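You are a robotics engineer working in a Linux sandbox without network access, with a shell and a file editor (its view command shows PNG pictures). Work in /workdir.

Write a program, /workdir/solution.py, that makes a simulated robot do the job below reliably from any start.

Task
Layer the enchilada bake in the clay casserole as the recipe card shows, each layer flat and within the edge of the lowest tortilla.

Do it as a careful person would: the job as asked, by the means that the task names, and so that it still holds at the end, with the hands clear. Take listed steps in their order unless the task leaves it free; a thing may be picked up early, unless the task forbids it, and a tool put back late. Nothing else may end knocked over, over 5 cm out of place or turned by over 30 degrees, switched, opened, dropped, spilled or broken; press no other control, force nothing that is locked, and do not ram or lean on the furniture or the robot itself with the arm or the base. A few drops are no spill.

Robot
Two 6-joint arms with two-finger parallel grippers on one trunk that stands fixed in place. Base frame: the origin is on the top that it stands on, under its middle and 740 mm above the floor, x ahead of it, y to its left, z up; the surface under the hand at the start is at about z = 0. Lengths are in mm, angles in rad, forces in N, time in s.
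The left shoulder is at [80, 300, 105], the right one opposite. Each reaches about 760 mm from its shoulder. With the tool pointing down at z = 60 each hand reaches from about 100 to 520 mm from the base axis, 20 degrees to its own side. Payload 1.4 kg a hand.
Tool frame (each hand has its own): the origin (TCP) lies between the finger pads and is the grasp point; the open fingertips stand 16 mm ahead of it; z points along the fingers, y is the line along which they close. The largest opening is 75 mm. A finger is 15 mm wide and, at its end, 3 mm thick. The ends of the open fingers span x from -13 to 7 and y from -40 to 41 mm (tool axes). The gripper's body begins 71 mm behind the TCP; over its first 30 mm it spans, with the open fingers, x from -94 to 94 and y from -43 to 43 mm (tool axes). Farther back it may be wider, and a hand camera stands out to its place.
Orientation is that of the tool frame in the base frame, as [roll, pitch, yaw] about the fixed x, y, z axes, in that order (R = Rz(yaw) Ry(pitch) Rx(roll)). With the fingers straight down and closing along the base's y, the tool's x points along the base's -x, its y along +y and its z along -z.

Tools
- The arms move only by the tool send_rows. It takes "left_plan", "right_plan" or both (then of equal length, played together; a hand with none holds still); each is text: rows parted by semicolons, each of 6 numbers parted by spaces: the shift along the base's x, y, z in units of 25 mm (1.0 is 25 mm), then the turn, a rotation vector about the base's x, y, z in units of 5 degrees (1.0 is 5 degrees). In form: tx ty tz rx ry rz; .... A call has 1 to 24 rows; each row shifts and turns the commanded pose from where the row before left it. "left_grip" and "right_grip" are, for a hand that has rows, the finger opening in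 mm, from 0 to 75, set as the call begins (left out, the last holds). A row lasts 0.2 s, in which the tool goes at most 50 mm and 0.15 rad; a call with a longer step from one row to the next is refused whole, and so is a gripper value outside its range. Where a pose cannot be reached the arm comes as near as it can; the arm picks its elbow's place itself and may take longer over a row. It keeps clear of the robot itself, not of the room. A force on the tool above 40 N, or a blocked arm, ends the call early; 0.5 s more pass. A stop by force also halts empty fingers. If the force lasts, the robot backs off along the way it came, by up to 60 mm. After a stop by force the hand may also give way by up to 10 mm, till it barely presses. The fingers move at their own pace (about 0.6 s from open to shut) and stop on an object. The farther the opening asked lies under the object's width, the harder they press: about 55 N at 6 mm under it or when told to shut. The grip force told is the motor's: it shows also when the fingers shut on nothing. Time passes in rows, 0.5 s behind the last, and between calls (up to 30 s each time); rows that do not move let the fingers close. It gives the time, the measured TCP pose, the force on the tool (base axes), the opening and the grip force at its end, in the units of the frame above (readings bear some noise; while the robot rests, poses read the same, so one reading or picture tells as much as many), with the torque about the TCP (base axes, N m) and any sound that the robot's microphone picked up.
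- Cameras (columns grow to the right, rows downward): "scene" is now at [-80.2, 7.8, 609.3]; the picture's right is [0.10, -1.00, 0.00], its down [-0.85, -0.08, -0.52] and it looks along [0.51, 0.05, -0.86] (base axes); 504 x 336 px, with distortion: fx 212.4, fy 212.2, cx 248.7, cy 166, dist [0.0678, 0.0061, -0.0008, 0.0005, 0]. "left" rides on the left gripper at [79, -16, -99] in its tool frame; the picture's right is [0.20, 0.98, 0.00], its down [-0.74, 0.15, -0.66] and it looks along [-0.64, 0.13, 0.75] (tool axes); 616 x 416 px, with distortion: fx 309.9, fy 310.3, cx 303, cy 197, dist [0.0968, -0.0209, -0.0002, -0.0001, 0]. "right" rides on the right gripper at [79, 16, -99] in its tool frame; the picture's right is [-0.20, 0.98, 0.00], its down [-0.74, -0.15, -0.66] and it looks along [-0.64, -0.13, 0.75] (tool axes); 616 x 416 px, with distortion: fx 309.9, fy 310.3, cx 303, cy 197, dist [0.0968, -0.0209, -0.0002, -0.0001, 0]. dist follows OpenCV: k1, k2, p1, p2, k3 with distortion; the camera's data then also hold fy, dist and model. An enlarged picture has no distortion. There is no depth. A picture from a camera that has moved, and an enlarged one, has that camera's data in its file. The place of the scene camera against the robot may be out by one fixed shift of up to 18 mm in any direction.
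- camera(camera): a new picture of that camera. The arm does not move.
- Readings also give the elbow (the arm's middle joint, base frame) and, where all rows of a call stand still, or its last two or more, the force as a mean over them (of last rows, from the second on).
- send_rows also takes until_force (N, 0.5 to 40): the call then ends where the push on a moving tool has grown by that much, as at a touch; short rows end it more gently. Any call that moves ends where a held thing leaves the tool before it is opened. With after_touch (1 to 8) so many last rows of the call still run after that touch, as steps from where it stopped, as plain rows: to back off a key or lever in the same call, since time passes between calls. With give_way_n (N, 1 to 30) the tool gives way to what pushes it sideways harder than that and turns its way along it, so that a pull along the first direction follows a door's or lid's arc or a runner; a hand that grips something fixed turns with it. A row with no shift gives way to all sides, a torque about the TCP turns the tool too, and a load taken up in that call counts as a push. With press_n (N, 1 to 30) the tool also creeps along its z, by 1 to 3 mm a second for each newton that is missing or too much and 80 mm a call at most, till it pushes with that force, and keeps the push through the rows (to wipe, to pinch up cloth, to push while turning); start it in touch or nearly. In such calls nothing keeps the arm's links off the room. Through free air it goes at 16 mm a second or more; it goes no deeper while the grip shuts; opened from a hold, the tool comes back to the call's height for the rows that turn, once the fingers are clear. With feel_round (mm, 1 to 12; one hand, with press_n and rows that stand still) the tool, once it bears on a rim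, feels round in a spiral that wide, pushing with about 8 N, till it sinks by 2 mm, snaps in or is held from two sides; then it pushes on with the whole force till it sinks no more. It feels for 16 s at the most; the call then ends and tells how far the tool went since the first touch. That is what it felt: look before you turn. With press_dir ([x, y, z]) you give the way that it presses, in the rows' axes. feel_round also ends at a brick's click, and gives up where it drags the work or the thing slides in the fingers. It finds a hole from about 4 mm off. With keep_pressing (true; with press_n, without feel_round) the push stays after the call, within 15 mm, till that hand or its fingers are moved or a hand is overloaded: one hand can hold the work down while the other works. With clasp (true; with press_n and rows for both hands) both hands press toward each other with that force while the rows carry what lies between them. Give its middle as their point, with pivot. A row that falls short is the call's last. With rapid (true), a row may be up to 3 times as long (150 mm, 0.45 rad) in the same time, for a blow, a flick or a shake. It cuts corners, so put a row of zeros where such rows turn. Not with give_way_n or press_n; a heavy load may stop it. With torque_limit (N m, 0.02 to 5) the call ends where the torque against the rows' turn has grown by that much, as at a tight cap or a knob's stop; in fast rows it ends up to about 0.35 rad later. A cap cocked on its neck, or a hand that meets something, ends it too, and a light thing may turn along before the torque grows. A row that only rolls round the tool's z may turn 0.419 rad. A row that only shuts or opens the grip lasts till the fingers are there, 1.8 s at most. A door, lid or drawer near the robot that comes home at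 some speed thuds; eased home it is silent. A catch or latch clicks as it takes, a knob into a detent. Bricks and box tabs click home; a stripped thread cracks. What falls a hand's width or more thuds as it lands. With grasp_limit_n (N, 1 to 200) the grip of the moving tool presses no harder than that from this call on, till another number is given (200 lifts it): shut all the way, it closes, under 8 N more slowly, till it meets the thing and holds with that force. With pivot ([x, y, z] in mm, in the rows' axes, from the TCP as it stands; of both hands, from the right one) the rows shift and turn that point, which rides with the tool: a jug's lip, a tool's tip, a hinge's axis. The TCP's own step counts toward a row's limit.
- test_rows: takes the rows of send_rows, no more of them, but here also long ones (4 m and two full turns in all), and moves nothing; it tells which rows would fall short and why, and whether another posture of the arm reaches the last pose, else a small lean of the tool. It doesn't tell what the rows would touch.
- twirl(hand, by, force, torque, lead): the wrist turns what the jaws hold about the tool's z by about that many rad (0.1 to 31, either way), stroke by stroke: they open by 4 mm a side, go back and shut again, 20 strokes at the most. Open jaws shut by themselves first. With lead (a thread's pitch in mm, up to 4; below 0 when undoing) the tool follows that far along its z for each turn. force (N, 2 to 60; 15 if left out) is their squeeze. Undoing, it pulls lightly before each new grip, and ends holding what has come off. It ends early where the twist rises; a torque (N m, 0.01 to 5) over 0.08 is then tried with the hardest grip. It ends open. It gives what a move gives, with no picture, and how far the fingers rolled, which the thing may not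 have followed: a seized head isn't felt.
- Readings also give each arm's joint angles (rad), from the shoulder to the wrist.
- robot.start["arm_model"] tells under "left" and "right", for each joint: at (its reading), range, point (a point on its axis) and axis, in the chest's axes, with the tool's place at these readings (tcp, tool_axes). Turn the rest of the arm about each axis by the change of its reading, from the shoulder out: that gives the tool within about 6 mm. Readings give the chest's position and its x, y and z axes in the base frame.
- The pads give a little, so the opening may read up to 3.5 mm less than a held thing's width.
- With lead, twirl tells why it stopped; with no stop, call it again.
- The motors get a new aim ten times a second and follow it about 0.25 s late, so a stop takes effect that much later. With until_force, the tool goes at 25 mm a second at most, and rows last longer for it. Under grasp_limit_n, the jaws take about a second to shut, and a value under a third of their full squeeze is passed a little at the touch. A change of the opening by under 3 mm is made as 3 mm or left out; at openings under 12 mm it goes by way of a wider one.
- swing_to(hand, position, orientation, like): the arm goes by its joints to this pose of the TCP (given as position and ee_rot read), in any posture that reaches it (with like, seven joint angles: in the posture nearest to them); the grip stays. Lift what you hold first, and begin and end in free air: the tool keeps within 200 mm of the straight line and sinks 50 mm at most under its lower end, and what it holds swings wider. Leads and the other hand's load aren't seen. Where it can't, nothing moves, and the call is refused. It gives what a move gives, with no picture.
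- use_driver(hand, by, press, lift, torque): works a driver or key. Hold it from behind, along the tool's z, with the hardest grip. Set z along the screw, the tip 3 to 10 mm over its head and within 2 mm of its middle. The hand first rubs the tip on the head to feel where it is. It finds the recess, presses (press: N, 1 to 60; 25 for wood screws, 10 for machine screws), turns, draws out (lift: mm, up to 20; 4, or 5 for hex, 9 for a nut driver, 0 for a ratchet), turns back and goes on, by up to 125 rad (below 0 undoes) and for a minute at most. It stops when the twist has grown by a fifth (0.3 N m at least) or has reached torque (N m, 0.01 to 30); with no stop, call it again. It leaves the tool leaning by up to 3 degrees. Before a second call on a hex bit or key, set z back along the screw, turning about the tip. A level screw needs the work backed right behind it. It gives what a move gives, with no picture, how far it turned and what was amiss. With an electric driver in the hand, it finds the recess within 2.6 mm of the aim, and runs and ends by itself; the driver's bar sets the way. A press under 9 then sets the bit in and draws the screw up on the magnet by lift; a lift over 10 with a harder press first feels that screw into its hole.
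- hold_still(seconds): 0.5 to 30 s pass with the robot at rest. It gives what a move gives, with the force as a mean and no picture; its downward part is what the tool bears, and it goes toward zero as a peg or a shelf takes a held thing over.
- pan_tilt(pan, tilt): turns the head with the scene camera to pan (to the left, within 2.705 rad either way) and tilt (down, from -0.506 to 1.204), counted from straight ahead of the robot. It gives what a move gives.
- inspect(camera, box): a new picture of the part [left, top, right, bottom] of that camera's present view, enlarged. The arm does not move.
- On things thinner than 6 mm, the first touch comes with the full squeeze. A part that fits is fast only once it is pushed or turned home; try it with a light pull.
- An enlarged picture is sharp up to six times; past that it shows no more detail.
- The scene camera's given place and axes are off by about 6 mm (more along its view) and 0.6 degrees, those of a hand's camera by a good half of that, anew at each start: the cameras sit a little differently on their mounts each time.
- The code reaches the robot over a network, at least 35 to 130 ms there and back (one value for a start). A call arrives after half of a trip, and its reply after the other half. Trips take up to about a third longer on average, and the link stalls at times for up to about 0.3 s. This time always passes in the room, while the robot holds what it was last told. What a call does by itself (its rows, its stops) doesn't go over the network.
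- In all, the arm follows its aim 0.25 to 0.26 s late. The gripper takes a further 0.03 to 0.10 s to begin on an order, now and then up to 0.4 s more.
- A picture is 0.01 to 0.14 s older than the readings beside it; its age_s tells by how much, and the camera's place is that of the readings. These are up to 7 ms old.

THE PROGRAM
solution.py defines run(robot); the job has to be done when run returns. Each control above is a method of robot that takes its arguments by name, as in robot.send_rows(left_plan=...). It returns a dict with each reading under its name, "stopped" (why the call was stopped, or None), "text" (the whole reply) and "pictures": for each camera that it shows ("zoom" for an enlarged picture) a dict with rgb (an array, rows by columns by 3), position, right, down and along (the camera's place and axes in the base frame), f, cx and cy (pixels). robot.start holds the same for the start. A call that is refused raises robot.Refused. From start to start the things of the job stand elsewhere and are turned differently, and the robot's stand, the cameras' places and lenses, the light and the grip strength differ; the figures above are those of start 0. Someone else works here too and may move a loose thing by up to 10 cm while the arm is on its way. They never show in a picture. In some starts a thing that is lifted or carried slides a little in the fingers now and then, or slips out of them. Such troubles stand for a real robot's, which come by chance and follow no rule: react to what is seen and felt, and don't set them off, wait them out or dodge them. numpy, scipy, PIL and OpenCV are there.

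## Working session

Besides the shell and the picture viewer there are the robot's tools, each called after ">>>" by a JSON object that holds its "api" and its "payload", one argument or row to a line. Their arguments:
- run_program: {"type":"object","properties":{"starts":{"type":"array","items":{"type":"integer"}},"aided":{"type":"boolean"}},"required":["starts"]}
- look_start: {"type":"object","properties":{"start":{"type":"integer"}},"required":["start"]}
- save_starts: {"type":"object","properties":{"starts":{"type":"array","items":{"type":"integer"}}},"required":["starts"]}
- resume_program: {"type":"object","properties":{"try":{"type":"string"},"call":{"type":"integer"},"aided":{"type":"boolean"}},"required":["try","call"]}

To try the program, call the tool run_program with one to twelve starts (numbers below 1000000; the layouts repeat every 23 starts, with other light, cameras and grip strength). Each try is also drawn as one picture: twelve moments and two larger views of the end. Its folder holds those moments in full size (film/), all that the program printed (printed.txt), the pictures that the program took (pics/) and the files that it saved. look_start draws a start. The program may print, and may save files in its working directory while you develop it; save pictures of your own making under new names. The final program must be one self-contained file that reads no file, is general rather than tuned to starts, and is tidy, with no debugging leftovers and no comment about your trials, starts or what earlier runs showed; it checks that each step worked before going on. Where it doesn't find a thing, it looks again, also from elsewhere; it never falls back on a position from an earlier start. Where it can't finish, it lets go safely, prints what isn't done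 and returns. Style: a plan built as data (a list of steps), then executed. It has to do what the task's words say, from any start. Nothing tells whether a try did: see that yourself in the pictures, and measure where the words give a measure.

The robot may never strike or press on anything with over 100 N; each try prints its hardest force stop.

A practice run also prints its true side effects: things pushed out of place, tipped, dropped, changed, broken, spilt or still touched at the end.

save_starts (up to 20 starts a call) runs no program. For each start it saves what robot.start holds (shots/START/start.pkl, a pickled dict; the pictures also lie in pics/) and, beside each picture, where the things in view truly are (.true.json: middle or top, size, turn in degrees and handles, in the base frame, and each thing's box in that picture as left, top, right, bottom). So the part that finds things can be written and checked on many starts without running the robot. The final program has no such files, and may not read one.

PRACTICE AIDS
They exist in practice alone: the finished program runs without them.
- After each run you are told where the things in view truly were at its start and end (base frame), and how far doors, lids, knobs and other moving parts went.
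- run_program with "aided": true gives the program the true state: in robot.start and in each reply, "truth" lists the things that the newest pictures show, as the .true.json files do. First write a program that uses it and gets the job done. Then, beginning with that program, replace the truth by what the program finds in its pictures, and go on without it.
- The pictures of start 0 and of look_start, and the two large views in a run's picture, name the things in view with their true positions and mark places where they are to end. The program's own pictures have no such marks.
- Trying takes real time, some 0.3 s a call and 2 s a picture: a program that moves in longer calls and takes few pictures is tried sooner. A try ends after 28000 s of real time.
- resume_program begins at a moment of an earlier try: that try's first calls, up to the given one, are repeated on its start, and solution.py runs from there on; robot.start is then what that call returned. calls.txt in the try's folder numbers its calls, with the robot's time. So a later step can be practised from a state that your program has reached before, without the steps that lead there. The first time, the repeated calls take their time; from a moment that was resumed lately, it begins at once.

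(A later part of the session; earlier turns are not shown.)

```bash
cd /workdir && cat src/p1_geometry.py src/p2_camera.py
```

```text
"""Layers the enchilada bake in the clay casserole, in the order of the recipe card.

The joint readings are a few degrees off, so each arm calibrates itself against the round
things that its hand camera sees, and looks again before every grasp and every placing.
Lengths are in mm and angles in rad, unless a name or a comment says degrees.
"""
from dataclasses import dataclass, field
from functools import cached_property

import cv2
import numpy as np
from scipy.ndimage import map_coordinates, maximum_filter
from scipy.sparse.csgraph import dijkstra
from scipy.spatial.transform import Rotation


class Trouble(Exception):
    """A step did not work out."""


# ------------------------------------------------------------------------------------ geometry

X, Y, Z = range(3)
UP = np.array([0.0, 0.0, 1.0])
SIDES = {"left": 1.0, "right": -1.0}
JOINT_RANGE = np.array([[-2.583, 3.019], [-1.536, 2.059], [0.035, 3.054],
                        [-1.536, 1.536], [0.035, 3.107], [-2.059, 2.059]])
WRIST_TO_TCP = np.array([44.0, 0.0, 166.3])
TIP = np.array([0.0, 0.0, 16.0])


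def vector(x, y, z):
    return np.stack(np.broadcast_arrays(x, y, z), -1).astype(float)


def level(heading):
    return vector(np.cos(heading), np.sin(heading), 0)


def at_height(point, z):
    return vector(point[..., X], point[..., Y], z)


def norm(v):
    return np.linalg.norm(v, axis=-1)


def bearing(v):
    return np.arctan2(v[..., Y], v[..., X])


def ring(centre, radius, count=72):
    return centre + np.reshape(radius, (-1, 1)) * level(np.arange(count) * 2 * np.pi / count)


def from_segment(points, a, b):
    """Distances of points from the straight piece between a and b."""
    a, along = a[..., None, :], (b - a)[..., None, :]
    part = np.clip(((points - a) * along).sum(-1) / (along**2).sum(-1), 0, 1)
    return norm(points - a - part[..., None] * along)


def grid(*axes):
    return [a.ravel() for a in np.meshgrid(*axes, indexing="ij")]


def shift(offset):
    """Poses are 4 x 4 matrices; this and the following functions also take stacks of them."""
    offset = np.asarray(offset, float)
    pose = np.broadcast_to(np.eye(4), offset.shape[:-1] + (4, 4)).copy()
    pose[..., :3, 3] = offset
    return pose


def spin(axis, angle):
    pose = shift(np.zeros(np.shape(angle) + (3,)))
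    a, b = (axis + 1) % 3, (axis + 2) % 3
    pose[..., a, a] = pose[..., b, b] = np.cos(angle)
    pose[..., b, a], pose[..., a, b] = np.sin(angle), -np.sin(angle)
    return pose


def make_pose(position, axes):
    pose = shift(position)
    pose[:3, :3] = axes
    return pose


def place_of(pose):
    return pose[..., :3, 3]


def carry(pose, points):
    return points @ np.swapaxes(pose[..., :3, :3], -1, -2) + place_of(pose)[..., None, :]


def tip_pose(tip, heading, pitch, roll=0.0, lean=0.0):
    """The tool with the middle of its fingertips at tip, pointing along heading, pitch below level."""
    return (shift(tip) @ spin(Z, heading) @ spin(Y, pitch) @ spin(X, roll)
            @ spin(Y, np.pi / 2 - np.asarray(lean)) @ shift(-TIP))


def tip_of(pose):
    return place_of(pose @ shift(TIP))


def arm_base(side):
    return np.array([60.0, 300.0 * side, 105.0])


def arm_links(side, q):
    """Poses of the shoulder, the elbow, the two wrist joints and the tool."""
    shoulder = shift(arm_base(side)) @ spin(Z, -side * q[..., 0]) @ shift([20, 0, 0]) @ spin(Y, q[..., 1])
    elbow = shoulder @ shift([0, 0, 264]) @ spin(Y, q[..., 2] - np.pi / 2)
    wrist = elbow @ shift([245, 0, 60]) @ spin(Y, q[..., 3])
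    hand = wrist @ shift([74, 0, 0]) @ spin(Z, side * (q[..., 4] - np.pi / 2))
    tool = hand @ spin(X, -side * q[..., 5]) @ spin(Y, np.pi / 2) @ shift(WRIST_TO_TCP)
    return shoulder, elbow, wrist, hand, tool


def tool_pose(side, q):
    return arm_links(side, q)[-1]


def solve_joints(side, pose):
    """Joint angles for a tool pose; NaN where it is too far away."""
    upper, fore = 264.0, np.hypot(245, 60)
    hand = place_of(pose @ shift(-WRIST_TO_TCP)) - arm_base(side)
    yaw = bearing(hand)
    local = spin(Z, -yaw) @ pose
    sway = np.arcsin(np.clip(local[..., Y, Z], -1, 1))
    dip = np.arctan2(-local[..., Z, Z], local[..., X, Z])
    out = norm(hand[..., :2]) - 20 - 74 * np.cos(dip)
    high = hand[..., Z] + 74 * np.sin(dip)
    span = np.hypot(out, high)
    with np.errstate(invalid="ignore"):
        lift = np.arctan2(out, high) - np.arccos((upper**2 + span**2 - fore**2) / (2 * upper * span))
    slope = np.arctan2(upper * np.cos(lift) - high, out - upper * np.sin(lift)) + np.arctan2(60, 245)
    rest = spin(Z, -sway) @ spin(Y, -dip) @ local
    return np.stack([-side * yaw, lift, slope - lift + np.pi / 2, dip - slope, np.pi / 2 + side * sway,
                     -side * np.arctan2(rest[..., Z, Y], rest[..., Y, Y])], -1)


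def joint_room(q):
    """How far the tightest joint is from its stop; below 0 where the pose can't be reached."""
    room = np.minimum(q - JOINT_RANGE[:, 0], JOINT_RANGE[:, 1] - q).min(-1)
    return np.nan_to_num(room, nan=-1.0)


def gravity_load(side, q):
    """The weight's moment (kg m) about the shoulder, the elbow and the two wrist joints."""
    links = arm_links(side, q)
    places = np.stack([place_of(link) for link in links], -2) / 1000
    mass = np.array([0.0, 1.0, 0.55, 0.55, 0.25])
    axes = [link[..., :3, Y] for link in links[:3]] + [side * links[3][..., :3, Z]]
    levers = [mass[j:] @ (places[..., j:, :] - places[..., j, None, :]) for j in range(4)]
    return np.stack([(np.cross(lever, -UP) * axis).sum(-1) for lever, axis in zip(levers, axes)], -1)


FINGER_OUTLINE = np.array([[-45, 2.2, -27], [-18, 0, 1.4], [-5.2, -0.2, 15.3], [5.5, -0.4, 14.6],
                           [5.7, 2.4, 15.9], [5.6, 7.5, -11], [5.6, 23, -48]])


def on_finger(points, sign, opening):
    """Points given from a finger's inner face, in the tool's frame."""
    return (points + [0, opening / 2, 0]) * [1, sign, 1]


def subdivide(corners, step):
    pieces = [np.linspace(a, b, int(norm(b - a) // step) + 3)[1:-1] for a, b in zip(corners, corners[1:])]
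    return np.concatenate(pieces)


def hand_shape(side, opening):
    """Points on the fingers, and points on the rest of the hand, in the tool's frame."""
    finger = np.r_[FINGER_OUTLINE, subdivide(FINGER_OUTLINE, 14), [[-18, 5, 1], [-45, 12, -27]]]
    fingers = np.concatenate([on_finger(finger, sign, opening) for sign in (-1, 1)])
    knuckle = max(45, opening / 2 + 24)
    body = vector(*grid([-98, -62, -26, 10], [-knuckle, 0, knuckle], [-55, -100]))
    wrist = np.concatenate([ring(np.array([-44, 0, z]), 32, 6) for z in (-135, -170)])
    camera = vector(*grid([69, 101], np.array([-16, 16]) - 16 * side, [-94, -126]))
    stalk = vector([30, 50], -16 * side, -92)
    return fingers, np.r_[body, wrist, camera, stalk]


HOUSING_RADII = np.array([50.0, 45.0, 35.0, 42.0, 40.0, 38.0])


def housings(links):
    """Middles of the balls that cover the elbow, the forearm and the wrist."""
    return np.concatenate([carry(links[1], np.array([[0, 0, 0], [0, 0, 60], [120, 0, 60]])),
                           carry(links[2], np.array([[0, 0, 0], [74, 0, 0], [74, 0, 55]]))], -2)


def self_clearance(side, q, opening):
    """How far the hand keeps from its own arm's foot and upper arm."""
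    links = arm_links(side, q)
    hand = carry(links[-1], np.concatenate(hand_shape(side, opening)))
    foot, wing = at_height(arm_base(side), 0), np.array([0, 80, 0])
    return np.min([from_segment(hand, foot, arm_base(side)) - 70, from_segment(hand, foot - wing, foot + wing) - 55,
                   from_segment(hand, place_of(links[0]), place_of(links[1])) - 35], (0, -1))


# ------------------------------------------------------------------------------------ pictures

class Lens:
    """Maps between points in a camera's frame and its pixels."""

    def __init__(self, picture):
        self.size = np.array(picture["rgb"].shape[1::-1])
        self.focal = np.array([picture["f"], picture.get("fy", picture["f"])])
        self.middle = np.array([picture["cx"], picture["cy"]])
        self.radial = np.asarray(picture.get("dist", [0, 0]), float)[:2]

    def stretch(self, plane):
        r2 = np.minimum((plane**2).sum(-1, keepdims=True), 2.5)
        return 1 + r2 * (self.radial[0] + r2 * self.radial[1])

    def pixels(self, points):
        plane = points[..., :2] / np.maximum(points[..., 2:], 1e-3)
        return plane * self.stretch(plane) * self.focal + self.middle

    def rays(self, pixels):
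        plane = seen = (pixels - self.middle) / self.focal
        for _ in range(6):
            plane = seen / self.stretch(plane)
        rays = vector(plane[..., 0], plane[..., 1], 1)
        return rays / norm(rays)[..., None]


def seen_from(camera, points):
    return (points - place_of(camera)[..., None, :]) @ camera[..., :3, :3]


def lookup(mask, pixels):
    """The mask's values at these pixels; False outside it."""
    size = np.array(mask.shape[::-1])
    pixels = np.nan_to_num(pixels, nan=-1.0)
    index = np.clip(pixels, 0, size - 1).astype(int)
    return mask[index[..., 1], index[..., 0]] & ((pixels >= 0) & (pixels < size)).all(-1)


@dataclass
class Shot:
    """A hand camera's picture, with the joint angles at which it was taken."""
    rgb: np.ndarray
    joints: np.ndarray
    free: np.ndarray

    @cached_property
    def colour(self):
        return np.log(cv2.GaussianBlur(self.rgb.astype(np.float32), (0, 0), 0.8) + 12)

    def channel(self, weights):
        return self.colour @ np.float32(weights)


BRIGHT = (1, 0, 0)
RED = (1, -1, 0)


def find_edges(image, pixels, reach, least):
    """Where the image falls most steeply across an outline, going to its left-hand side.

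    Gives the outline's normals, the edge points, and which of those are clear edges.
    """
    along = np.gradient(pixels, axis=0)
    normals = np.c_[-along[:, 1], along[:, 0]] / (norm(along)[:, None] + 1e-9)
    steps = np.arange(-reach - 1, reach + 1.01, 0.25)
    samples = pixels[:, None] + steps[:, None] * normals[:, None]
    fall = -4 * np.gradient(map_coordinates(image, samples.T[::-1], order=1, mode="nearest").T, axis=1)
    best = fall.argmax(1)
    clear = (fall.max(1) > least) & (abs(steps[best]) <= reach)
    return normals, samples[np.arange(len(best)), best], clear


# --------------------------------------------------------------------------------- calibration

@dataclass(frozen=True)
class Round:
    """A kind of round thing: its radius, the height of its edge, and how wavy that is."""
    name: str
    radius: float
    height: float
    wavy: float


TORTILLA = Round("tortilla", 69.1, 19.0, 0.6)
CHEESE = Round("cheese", 56.2, 19.0, 0.5)
DISH = Round("casserole", 100.0, 43.0, 0.01)
RIM_WIDTH = 6.0


@dataclass(eq=False)
class Landmark:
    """A round thing whose middle and wavy outline are part of an arm's calibration."""
    kind: Round
    index: slice
    support: float = 0.0

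    def centre(self, state):
        return vector(*state[self.index][:2], self.kind.height)

    def outline(self, state, inset=0.0):
        angle = np.arange(72) * 2 * np.pi / 72
        waves = np.c_[np.cos(3 * angle), np.sin(3 * angle), np.cos(7 * angle), np.sin(7 * angle)]
        return ring(self.centre(state), self.kind.radius - inset + waves @ state[self.index][2:])


class Calibration:
    """A Kalman filter over one arm's errors and the places of the round things it has seen."""

    OFFSET, SAG, BASE, MOUNT, TWIST, SLACK = (slice(0, 6), slice(6, 10), slice(10, 13),
                                              slice(13, 16), slice(16, 19), slice(19, 25))
    SLACK_SIZE = np.array([0.002, 0.002, 0.002, 0.003, 0.004, 0.004])
    PIXEL_NOISE = 1.5

    def __init__(self, side, joints, picture):
        self.side, self.first, self.last = side, joints, joints
        self.lens = Lens(picture)
        axes = np.array([picture["right"], picture["down"], picture["along"]]).T
        camera = make_pose(picture["position"], Rotation.from_matrix(axes).as_matrix())
        self.mount = np.linalg.inv(tool_pose(side, joints)) @ camera
        self.state = np.zeros(25)
        self.state[1], self.state[self.SAG] = -0.021, (0.019, 0.024, 0.15, 0.1)
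        spread = np.r_[0.01, 0.012, 0.015, 0.025, 0.03, 0.04, 0.004, 0.008, 0.04, 0.06,
                       3, 3, 3, 4, 3, 4, 0.004, 0.004, 0.004, self.SLACK_SIZE]
        self.covariance = np.diag(spread**2)

    def bent(self, q, state):
        error = state[self.OFFSET] + state[self.SLACK] + np.zeros_like(q)
        error[..., 1:5] += state[self.SAG] * gravity_load(self.side, q)
        return error

    def base_shift(self, state):
        """The readings are about right where the arm starts, whatever its joints' errors."""
        error = self.bent(self.first, state) - state[self.SLACK]
        read, true = tool_pose(self.side, np.array([self.first, self.first + error]))
        return state[self.BASE] + place_of(read) - place_of(true)

    def links(self, q, state=None):
        """Where the arm's links truly are at these joint readings."""
        state = self.state if state is None else state
        return shift(self.base_shift(state)) @ np.array(arm_links(self.side, q + self.bent(q, state)))

    def tool(self, q, state=None):
        return self.links(q, state)[-1]

    def joints(self, pose):
        """The joint readings at which the tool is truly at this pose."""
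        true = solve_joints(self.side, shift(-self.base_shift(self.state)) @ pose)
        return true - self.bent(true - self.bent(true, self.state), self.state)

    def mounted(self, state=None):
        state = self.state if state is None else state
        return shift(state[self.MOUNT]) @ self.mount @ make_pose(
            np.zeros(3), Rotation.from_rotvec(state[self.TWIST]).as_matrix())

    def camera(self, q, state=None):
        return self.tool(q, state) @ self.mounted(state)

    def project(self, camera, points):
        return self.lens.pixels(seen_from(camera, points))

    def free_view(self, opening):
        """The part of the picture that the hand itself doesn't hide."""
        width, height = self.lens.size
        hidden = np.zeros((height, width), np.uint8)
        finger = np.r_[FINGER_OUTLINE, [[6, 26, -56], [6, 26, -66], [6, 0, -66], [-75, 2, -58]]]
        for sign in (-1, 1):
            corners = self.project(self.mounted(), on_finger(finger, sign, opening))
            cv2.fillConvexPoly(hidden, cv2.convexHull(corners.round().astype(np.int32)), 1)
        slider = self.project(self.mounted(), vector(10, np.array([-40, 0, 40]), -63))
        hidden[int(slider[:, 1].min()):] = 1
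        hidden[:1] = hidden[:, :1] = hidden[:, -1:] = 1
        return cv2.dilate(hidden, np.ones((11, 11), np.uint8)) == 0

    def move_on(self, q):
        """The play in the joints settles anew as they turn."""
        keep = np.ones(len(self.state))
        keep[self.SLACK] = np.exp(-norm(q - self.last) / 0.4 - 0.05)
        self.state = self.state * keep
        self.covariance = self.covariance * np.outer(keep, keep)
        self.covariance[self.SLACK, self.SLACK] += np.diag((1 - keep[self.SLACK]**2) * self.SLACK_SIZE**2)
        self.last = q

    def add(self, kind, centre):
        count = len(self.state)
        self.state = np.r_[self.state, np.zeros(6)]
        self.covariance = np.pad(self.covariance, (0, 6))
        landmark = Landmark(kind, slice(count, count + 6))
        self.reset(landmark, centre)
        return landmark

    def reset(self, landmark, centre):
        index = landmark.index
        self.state[index] = np.r_[centre[:2], np.zeros(4)]
        self.covariance[index] = self.covariance[:, index] = 0
        self.covariance[index, index] = np.diag(np.r_[40.0, 40.0, np.full(4, landmark.kind.wavy)]**2)

    def fuse(self, outlines, curves, reaches):
        """Pulls the outlines onto the edges in the pictures.

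        outlines(state) gives the pixels of each; curves holds for each the image, its mask of
        usable pixels, the least contrast, and which points count. Gives for each outline how
        many points were in view and how many of them fit.
        """
        prior, weight = self.state.copy(), np.linalg.inv(self.covariance)
        nudges = np.diag(np.sqrt(np.diag(self.covariance)) * 1e-3)
        for reach in reaches:
            shown, found = [], []
            for pixels, (image, free, least, counts) in zip(outlines(self.state), curves):
                normals, edges, clear = find_edges(image, pixels, reach, least)
                shown.append(lookup(free, pixels) & counts)
                found.append((normals * (shown[-1] & clear & lookup(free, edges))[:, None], edges))
            normals, edges = (np.concatenate(part) for part in zip(*found))

            def misses(state):
                return ((np.concatenate(outlines(state)) - edges) * normals).sum(1)

            miss, origin = misses(self.state), self.state
            slope = np.array([(misses(origin + nudge) - miss) / nudge.max() for nudge in nudges]).T
            for _ in range(4):
                left = miss + slope @ (self.state - origin)
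                trust = slope.T / (self.PIXEL_NOISE**2 * (1 + (left / (reach / 3))**2))
                information = weight + trust @ slope
                self.state = self.state - np.linalg.solve(information, trust @ left + weight @ (self.state - prior))
        self.covariance = np.linalg.inv(information)
        fits = np.split((abs(misses(self.state)) < 1.5) & normals.any(1), np.cumsum([len(s) for s in shown])[:-1])
        return [(int(s.sum()), int(f.sum())) for s, f in zip(shown, fits)]

    def fit_fingers(self, shots, opening):
        """Finds how the camera sits on the hand, from the fingers' outline against changing backgrounds."""
        image = np.log(np.mean([shot.rgb[..., 0] for shot in shots], 0) + 12)
        outline = subdivide(FINGER_OUTLINE, 6)
        fingers = [on_finger(outline, sign, opening)[::-sign] for sign in (-1, 1)]
        curves = [(-cv2.GaussianBlur(image, (0, 0), 0.8), np.ones(image.shape, bool), 0.05, True)] * 2
        self.fuse(lambda state: [self.project(self.mounted(state), finger) for finger in fingers],
                  curves, (24, 12, 5, 3))

    def fit_landmarks(self, shot, landmarks, reaches=(8, 4, 3)):
        """Refines the arm's errors and the landmarks from one picture; tells each one's share of fitting edge."""
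        eye = place_of(self.camera(shot.joints))
        parts, curves = [], []
        for landmark in landmarks:
            if landmark.kind is DISH:
                rim = landmark.outline(self.state)
                outward = (rim - landmark.centre(self.state)) / DISH.radius
                wall_hidden = ((eye - rim) * outward).sum(1) < 0.1 * (eye[Z] - DISH.height)
                parts += [(landmark, 0.0), (landmark, RIM_WIDTH)]
                curves += [(shot.channel(RED), shot.free, 0.035, wall_hidden),
                           (-shot.channel((0.5, 0.5, 0)), shot.free, 0.035, True)]
            else:
                parts.append((landmark, 0.0))
                curves.append((shot.channel(BRIGHT), shot.free, 0.04, True))

        def outlines(state):
            camera = self.camera(shot.joints, state)
            return [self.project(camera, landmark.outline(state, inset)) for landmark, inset in parts]

        counts = self.fuse(outlines, curves, reaches)
        for landmark in landmarks:
            shown, fitting = np.sum([c for c, part in zip(counts, parts) if part[0] is landmark], 0)
            landmark.support = fitting / max(shown, 20)
```

```bash
cd /workdir && cat src/p3_arm.py src/p4_vision.py src/p5_room.py
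```

```text
# -------------------------------------------------------------------------------------- motion

class Stopped(Trouble):
    """A move ended early."""


class Slipped(Trouble):
    """What the fingers held is gone."""


def eased(count):
    """Shares of a move, row by row, that begin and end gently."""
    t = np.arange(1, count + 1) / count
    return t - 0.6 * np.sin(2 * np.pi * t) / (2 * np.pi)


def pose_step(a, b):
    """The shift and the turn from one pose to the next, in the base's axes."""
    turn = Rotation.from_matrix(b[:3, :3] @ a[:3, :3].T).as_rotvec()
    return place_of(b) - place_of(a), turn


def between(a, b, shares):
    move, turn = pose_step(a, b)
    return np.array([make_pose(place_of(a) + share * move, Rotation.from_rotvec(share * turn).as_matrix() @ a[:3, :3])
                     for share in shares])


class Arm:
    """Moves one arm to true poses, making up for its errors and its joints' friction."""

    FRICTION = np.array([0.005, 0.012, 0.011, 0.008, 0.008, 0.007])
    LEVER = np.array([350, 400, 350, 240, 170, 45])

    def __init__(self, robot, name):
        self.robot, self.name, self.side = robot, name, SIDES[name]
        self.base = arm_base(self.side)
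        self.read(robot.start)
        self.aim = self.joints
        self.lags = np.array([-self.FRICTION, self.FRICTION])
        self.model = Calibration(self.side, self.joints, robot.start["pictures"][name])

    def read(self, reply):
        axes = Rotation.from_euler("xyz", reply[f"{self.name}_ee_rot"]).as_matrix()
        self.joints = solve_joints(self.side, make_pose(reply[f"{self.name}_position"], axes))
        self.opening = float(reply[f"{self.name}_gripper_width"])
        self.force = np.array(reply[f"{self.name}_wrist_force"])

    @property
    def pose(self):
        return self.model.tool(self.joints)

    @property
    def tip(self):
        return tip_of(self.pose)

    def send(self, aims, grip=None, **options):
        aims = np.clip(aims, JOINT_RANGE[:, 0] + 0.004, JOINT_RANGE[:, 1] - 0.004)
        poses = tool_pose(self.side, np.r_[[self.aim], aims])
        rows = []
        for a, b in zip(poses, poses[1:]):
            move, turn = pose_step(a, b)
            parts = int(max(norm(move) / 48, norm(turn) / 0.145)) + 1
            rows += [" ".join(f"{v:.4f}" for v in np.r_[move / 25, np.degrees(turn) / 5] / parts)] * parts
        if grip is not None:
            options[f"{self.name}_grip"] = float(grip)
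        for first in range(0, len(rows), 24):
            reply = self.robot.send_rows(**{f"{self.name}_plan": ";".join(rows[first:first + 24])}, **options)
            self.read(reply)
            if reply["stopped"]:
                self.aim = self.joints
                raise (Slipped if "left the tool" in reply["stopped"] else Stopped)(reply["stopped"])
            if "out of reach" in reply["text"]:
                self.aim = self.joints
                raise Stopped(f"the {self.name} arm fell short")
        self.aim = aims[-1]

    def friction(self):
        """The joints' mean lag behind their aims, and what friction adds to it either way."""
        return self.lags.mean(0), np.maximum((self.lags[1] - self.lags[0]) / 2, self.FRICTION / 2)

    def follow(self, path, **options):
        """Goes through these joint angles, a row each, aiming past them by the friction."""
        if np.isnan(path).any():
            raise Trouble(f"the {self.name} arm does not reach there")
        mean, friction = self.friction()
        load = np.clip((self.aim - self.joints - mean) / friction, -1, 1)
        aims = []
        for q, step in zip(path, np.diff(np.r_[[self.joints], path], axis=0)):
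            load = np.clip(load + step / 0.0015, -1, 1)
            aims.append(q + mean + load * friction)
        self.send(np.array(aims), **options)

    def glide(self, *poses, pace=15.0, **options):
        """Goes in straight lines through the poses, at about pace mm a row."""
        corners = [self.pose, *poses]
        lengths = [max(norm(move), 200 * norm(turn), 1e-6) for move, turn in map(pose_step, corners, corners[1:])]
        ends = np.cumsum(lengths)
        way = []
        for gone in eased(int(ends[-1] // pace) + 1) * ends[-1]:
            leg = min(np.searchsorted(ends, gone), len(poses) - 1)
            way.extend(between(corners[leg], corners[leg + 1], [1 - (ends[leg] - gone) / lengths[leg]]))
        self.follow(self.model.joints(np.array(way)), **options)

    def joint_path(self, start, end, pace):
        change = end - start
        fine = tool_pose(self.side, np.linspace(start, end, 20))
        length = norm(np.diff(place_of(fine), axis=0)).sum()
        turn = sum(norm(pose_step(a, b)[1]) for a, b in zip(fine, fine[1:]))
        count = int(max(length / pace, max(turn, abs(change).max()) * 280 / pace)) + 1
        return start + eased(count)[:, None] * change

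    def swing(self, stations, pace=28.0, **options):
        """Goes by its joints through the stations, in free air, and learns how far they lag."""
        stations = [self.joints, *stations]
        self.follow(np.concatenate([self.joint_path(a, b, pace) for a, b in zip(stations, stations[1:])]), **options)
        moved = np.outer([-1, 1], stations[-1] - stations[-2]) > 0.08
        self.lags += 0.25 * moved * np.clip(self.aim - self.joints - self.lags, -0.012, 0.012)

    def settle(self, pose, within=1.5, tries=3):
        """Nudges the joints that friction has left short of the pose."""
        goal = self.model.joints(pose)
        mean, friction = self.friction()
        for _ in range(tries):
            if norm(self.tip - tip_of(pose)) < within:
                return
            short = goal - self.joints
            way = np.sign(short)
            push = np.clip((self.aim - self.joints - mean) * way, 0.9 * friction, 2.2 * friction)
            self.send([np.where(abs(short) * self.LEVER > 0.45 * within, goal + mean + way * push, self.aim)] * 2)

    def grip(self, opening, force=200):
        self.send([self.aim] * 2, grip=opening, grasp_limit_n=force)

    def look(self):
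        self.send([self.aim])
        picture = self.robot.camera(camera=self.name)["pictures"][self.name]
        self.model.move_on(self.joints)
        return Shot(picture["rgb"], self.joints, self.model.free_view(self.opening))


# -------------------------------------------------------------------------------------- seeing

@dataclass
class TopView:
    """A shot redrawn on a level plane: for each cell its place and its colour, NaN where unseen."""
    places: np.ndarray
    colour: np.ndarray
    step: float
    eye: np.ndarray

    @classmethod
    def of(cls, model, shot, centre, half, step, flattest=0.3):
        cells = np.arange(-half, half + step / 2, step)
        places = centre + vector(cells[:, None], cells[None, :], 0)
        camera = model.camera(shot.joints)
        pixels = model.project(camera, places).astype(np.float32)
        rays = place_of(camera) - places
        colour = cv2.remap(shot.colour, np.clip(pixels, -9, 9999), None, cv2.INTER_LINEAR)
        colour[~lookup(shot.free, pixels) | (rays[..., Z] < flattest * norm(rays))] = np.nan
        return cls(places, colour, step, place_of(camera))

    def channel(self, weights):
        return self.colour @ np.float32(weights)

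    def around(self, image, radius, count=32):
        """For each cell the image's values on a circle about it."""
        offsets = np.round(ring(np.zeros(3), radius / self.step, count)[:, :2]).astype(int)
        pad = abs(offsets).max()
        padded = np.pad(image, pad, constant_values=np.nan)
        rows, columns = image.shape
        return np.array([padded[pad + i:pad + i + rows, pad + j:pad + j + columns] for i, j in offsets])

    def peaks(self, score, least, apart):
        """Places and scores of the local maxima, the best first."""
        tops = (score > least) & (score == maximum_filter(score, int(apart / self.step) * 2 + 1))
        order = np.argsort(-score[tops])
        return list(zip(self.places[tops][order], score[tops][order]))


def share(votes, fewest):
    """The mean of the votes that were seen, with fewer than that share of them counting as less."""
    return np.nansum(votes, 0) / np.maximum(np.isfinite(votes).sum(0), fewest * len(votes))


def round_score(view, kind, fewest):
    """How much it looks as if a round thing of this kind had its middle at each cell, up to 1."""
    if kind is DISH:
        red = view.channel(RED)
        wall = np.minimum(view.around(red, kind.radius - 8), view.around(red, kind.radius - 16))
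        return share(np.tanh((wall - view.around(red, kind.radius + 8)) / 0.25), fewest)
    bright = view.channel(BRIGHT)
    inside = np.minimum(view.around(bright, kind.radius - 5), view.around(bright, kind.radius - 20))
    return share(np.tanh((inside - view.around(bright, kind.radius + 5)) / 0.25), fewest)


def find_rounds(model, shot, kind, centre, half, least=0.55, fewest=0.5, flattest=0.3):
    view = TopView.of(model, shot, at_height(centre, kind.height), half + kind.radius, 2.5, flattest)
    score = round_score(view, kind, fewest)
    score[norm(view.places[..., :2] - centre[:2]) > half] = 0
    return view.peaks(cv2.GaussianBlur(score, (0, 0), 1), least, kind.radius)


SLAT_WIDTH, SLAT_HEIGHT = 14.0, 18.0
SLAT_PITCH = {TORTILLA: 43.7, CHEESE: 47.0}


def find_slats(model, shot, kind, centre):
    """The slats' heading under a sheet, the offset of a gap to the left of its middle, and the match."""
    view = TopView.of(model, shot, at_height(centre, SLAT_HEIGHT), kind.radius + 45, 2.0)
    bright = view.channel(BRIGHT)
    away = norm(view.places - centre)
    sheet = np.nanmedian(bright[away < kind.radius - 10])
    near = (away > kind.radius + 3) & (away < kind.radius + 45) & np.isfinite(bright)
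    dark = 1 / (1 + np.exp((bright[near] - sheet + 0.55) / 0.08))
    dark -= dark.mean()
    top = view.places[near]
    foot = top + (top - view.eye) * SLAT_HEIGHT / (view.eye[Z] - SLAT_HEIGHT)
    pitch = SLAT_PITCH[kind]
    offsets = np.arange(-pitch / 2, pitch / 2, 0.5)
    best = (-1.0, 0.0, 0.0)
    for heading in np.radians(np.arange(-90, 90, 1.0)):
        a, b = ((points - centre) @ level(heading + np.pi / 2) for points in (top, foot))
        from_gap = abs(((a + b) / 2 - offsets[:, None] + pitch / 2) % pitch - pitch / 2)
        slat = np.clip(from_gap + abs(a - b) / 2 - (pitch - SLAT_WIDTH) / 2 + 0.5, 0, 1)
        slat -= slat.mean(1, keepdims=True)
        match = slat @ dark / (norm(slat) * norm(dark) + 1e-6)
        best = max(best, (match.max(), heading, offsets[match.argmax()]))
    return best[1], best[2], best[0]


# ------------------------------------------------------------------------------------ planning

CARD_WIDTH, CARD_HEIGHT, CARD_LEAN = 420.0, 265.0, np.radians(20)
DISH_FLOOR, DISH_FLOOR_RADIUS = 7.0, 85.0
LOW_THINGS = 21.0


@dataclass
class Room:
    """What the arms have to keep clear of: the casserole, the card, the walls and each other."""
    arms: list
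    dish: np.ndarray = None
    card: np.ndarray = None
    back_wall: float = np.inf
    right_wall: float = -np.inf

    def distance(self, points):
        """How far each point is from the nearest tall thing, below 0 inside it."""
        gaps = [self.back_wall - points[..., X], points[..., Y] - self.right_wall]
        if self.dish is not None:
            out = norm(points[..., :2] - self.dish[:2])
            inner = np.interp(points[..., Z], [DISH_FLOOR, DISH.height], [DISH_FLOOR_RADIUS, DISH.radius - RIM_WIDTH])
            gaps.append(np.max([inner - out, out - DISH.radius, points[..., Z] - DISH.height], 0))
        if self.card is not None:
            local = (points - place_of(self.card)) @ self.card[:3, :3]
            before = local[..., Z] * np.sin(CARD_LEAN) - local[..., X] * np.cos(CARD_LEAN)
            gaps.append(np.max([before, abs(local[..., Y]) - CARD_WIDTH / 2, local[..., Z] - CARD_HEIGHT], 0))
        return np.min(gaps, 0)

    def clearance(self, arm, q, opening, low=False, load=None):
        """How much room the arm has at each set of joint readings, in mm; below 0 where it can't go.

        With low, the fingers may be down among the low things. load holds points of what hangs
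        from the fingertips.
        """
        result = np.full(q.shape[:-1], -np.inf)
        within = joint_room(q) > 0
        q = q[within]
        links = arm.model.links(q)
        fingers, body = (carry(links[-1], points) for points in hand_shape(arm.side, opening))
        if load is not None:
            body = np.concatenate([body, tip_of(links[-1])[:, None] + load], 1)
        hand, balls = np.concatenate([fingers, body], 1), housings(links)
        gaps = [self.distance(hand).min(1), (self.distance(balls) - HOUSING_RADII).min(1),
                (body if low else hand)[..., Z].min(1) - LOW_THINGS,
                self_clearance(arm.side, q, opening), 250 * joint_room(q)]
        for other in self.arms:
            if other is not arm:
                spine = place_of(np.array(arm_links(other.side, other.joints)))
                gaps += [from_segment(np.concatenate([body, balls], 1), a, b).min(1) - girth
                         for a, b, girth in zip(spine, spine[1:], (90, 110, 120, 160))]
        result[within] = np.min(gaps, 0)
        return result

    def pose_clearance(self, arm, poses, opening, low=False, load=None):
        return self.clearance(arm, arm.model.joints(poses), opening, low, load)


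def raised(poses, height):
    return shift(UP * height) @ poses


def stance(arm, heading, reach, height, pitch):
    """Joint angles that hold the fingertips straight out from the shoulder."""
    return arm.model.joints(tip_pose(at_height(arm.base + np.asarray(reach)[..., None] * level(heading), height),
                                     heading, np.radians(pitch)))


def route(arm, room, goal, opening, load=None):
    """Stations on a short and clear way to these joint angles."""
    ends = np.array([arm.joints, goal])
    wanted = min(18, room.clearance(arm, ends, opening, load=load).min() - 2)
    if room.clearance(arm, np.linspace(*ends, 24), opening, load=load).min() >= wanted:
        return [goal]
    heading, posture, roll = grid(-arm.side * np.linspace(*ends[:, 0], 3), range(3), [*ends[:, 5], 0])
    hubs = stance(arm, heading, *np.array([[260, 205, 68], [340, 185, 72], [210, 150, 82]])[posture].T)
    hubs[:, 5] = roll
    above = [arm.model.joints(raised(arm.model.tool(ends), height)) for height in (30, 75)]
    stations = np.concatenate([*above, hubs])
    stations = np.r_[ends, stations[room.clearance(arm, stations, opening, load=load) >= wanted]]
    a, b = np.triu_indices(len(stations), 1)
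    clear = room.clearance(arm, np.linspace(stations[a], stations[b], 14), opening, load=load).min(0)
    costs = np.zeros((len(stations),) * 2)
    costs[a, b] = np.where(clear >= min(wanted, 6),
                           0.5 + norm(stations[a] - stations[b]) + 0.2 * np.maximum(wanted - clear, 0), 0)
    onward = dijkstra(costs, directed=False, indices=1, return_predecessors=True)[1]
    if onward[0] < 0:
        raise Trouble(f"the {arm.name} arm has no clear way")
    way = [onward[0]]
    while way[-1] != 1:
        way.append(onward[way[-1]])
    return list(stations[way])


def viewpoint(arm, room, points, distance, opening, unlike=()):
    """Joint angles from which the hand camera has a steep, open view of the points, unlike some earlier ones."""
    centre = points.mean(0)
    width, height = arm.model.lens.size
    turn, pitch, roll, column, far = grid(np.radians([-70, -35, 0, 35, 70]), np.radians(np.arange(45, 110, 9)),
                                          np.radians(np.arange(-108, 109, 24)), [0.2, 0.35, 0.5, 0.65, 0.8], [1, 1.3])
    tools = tip_pose(np.zeros(3), bearing(centre - arm.base) + turn, pitch, roll)
    cameras = tools @ arm.model.mounted()
    spots = np.c_[column * width, (0.2 + 0.4 * abs(column - 0.5)) * height]
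    rays = np.einsum("nij,nj->ni", cameras[:, :3, :3], arm.model.lens.rays(spots))
    eyes = centre - (far * distance)[:, None] * rays
    poses = shift(eyes - place_of(cameras)) @ tools
    joints = arm.model.joints(poses)
    usable = room.clearance(arm, joints, opening) > 22
    usable &= room.distance(np.linspace(centre + 8 * UP, eyes, 10)).min(0) > 0
    if not usable.any():
        raise Trouble(f"the {arm.name} camera can't get a view")
    shown = lookup(arm.model.free_view(opening), arm.model.project(poses[usable] @ arm.model.mounted(), points))
    joints = joints[usable]
    score = 2 * shown.mean(-1) - 2 * rays[usable, Z] - 0.4 * far[usable] - 0.12 * norm(joints - arm.joints)
    for earlier in unlike:
        score += 0.6 * np.minimum(norm(joints - earlier), 1.0)
    return joints[score.argmax()]


def resting(arm, room):
    """Joint angles at which the arm is drawn in and turned out of the other one's way."""
    options = stance(arm, arm.side * np.radians(np.arange(45, -20, -5)), 215, 160, 76)
    return options[np.minimum(room.clearance(arm, options, arm.opening), 22).argmax()]
```

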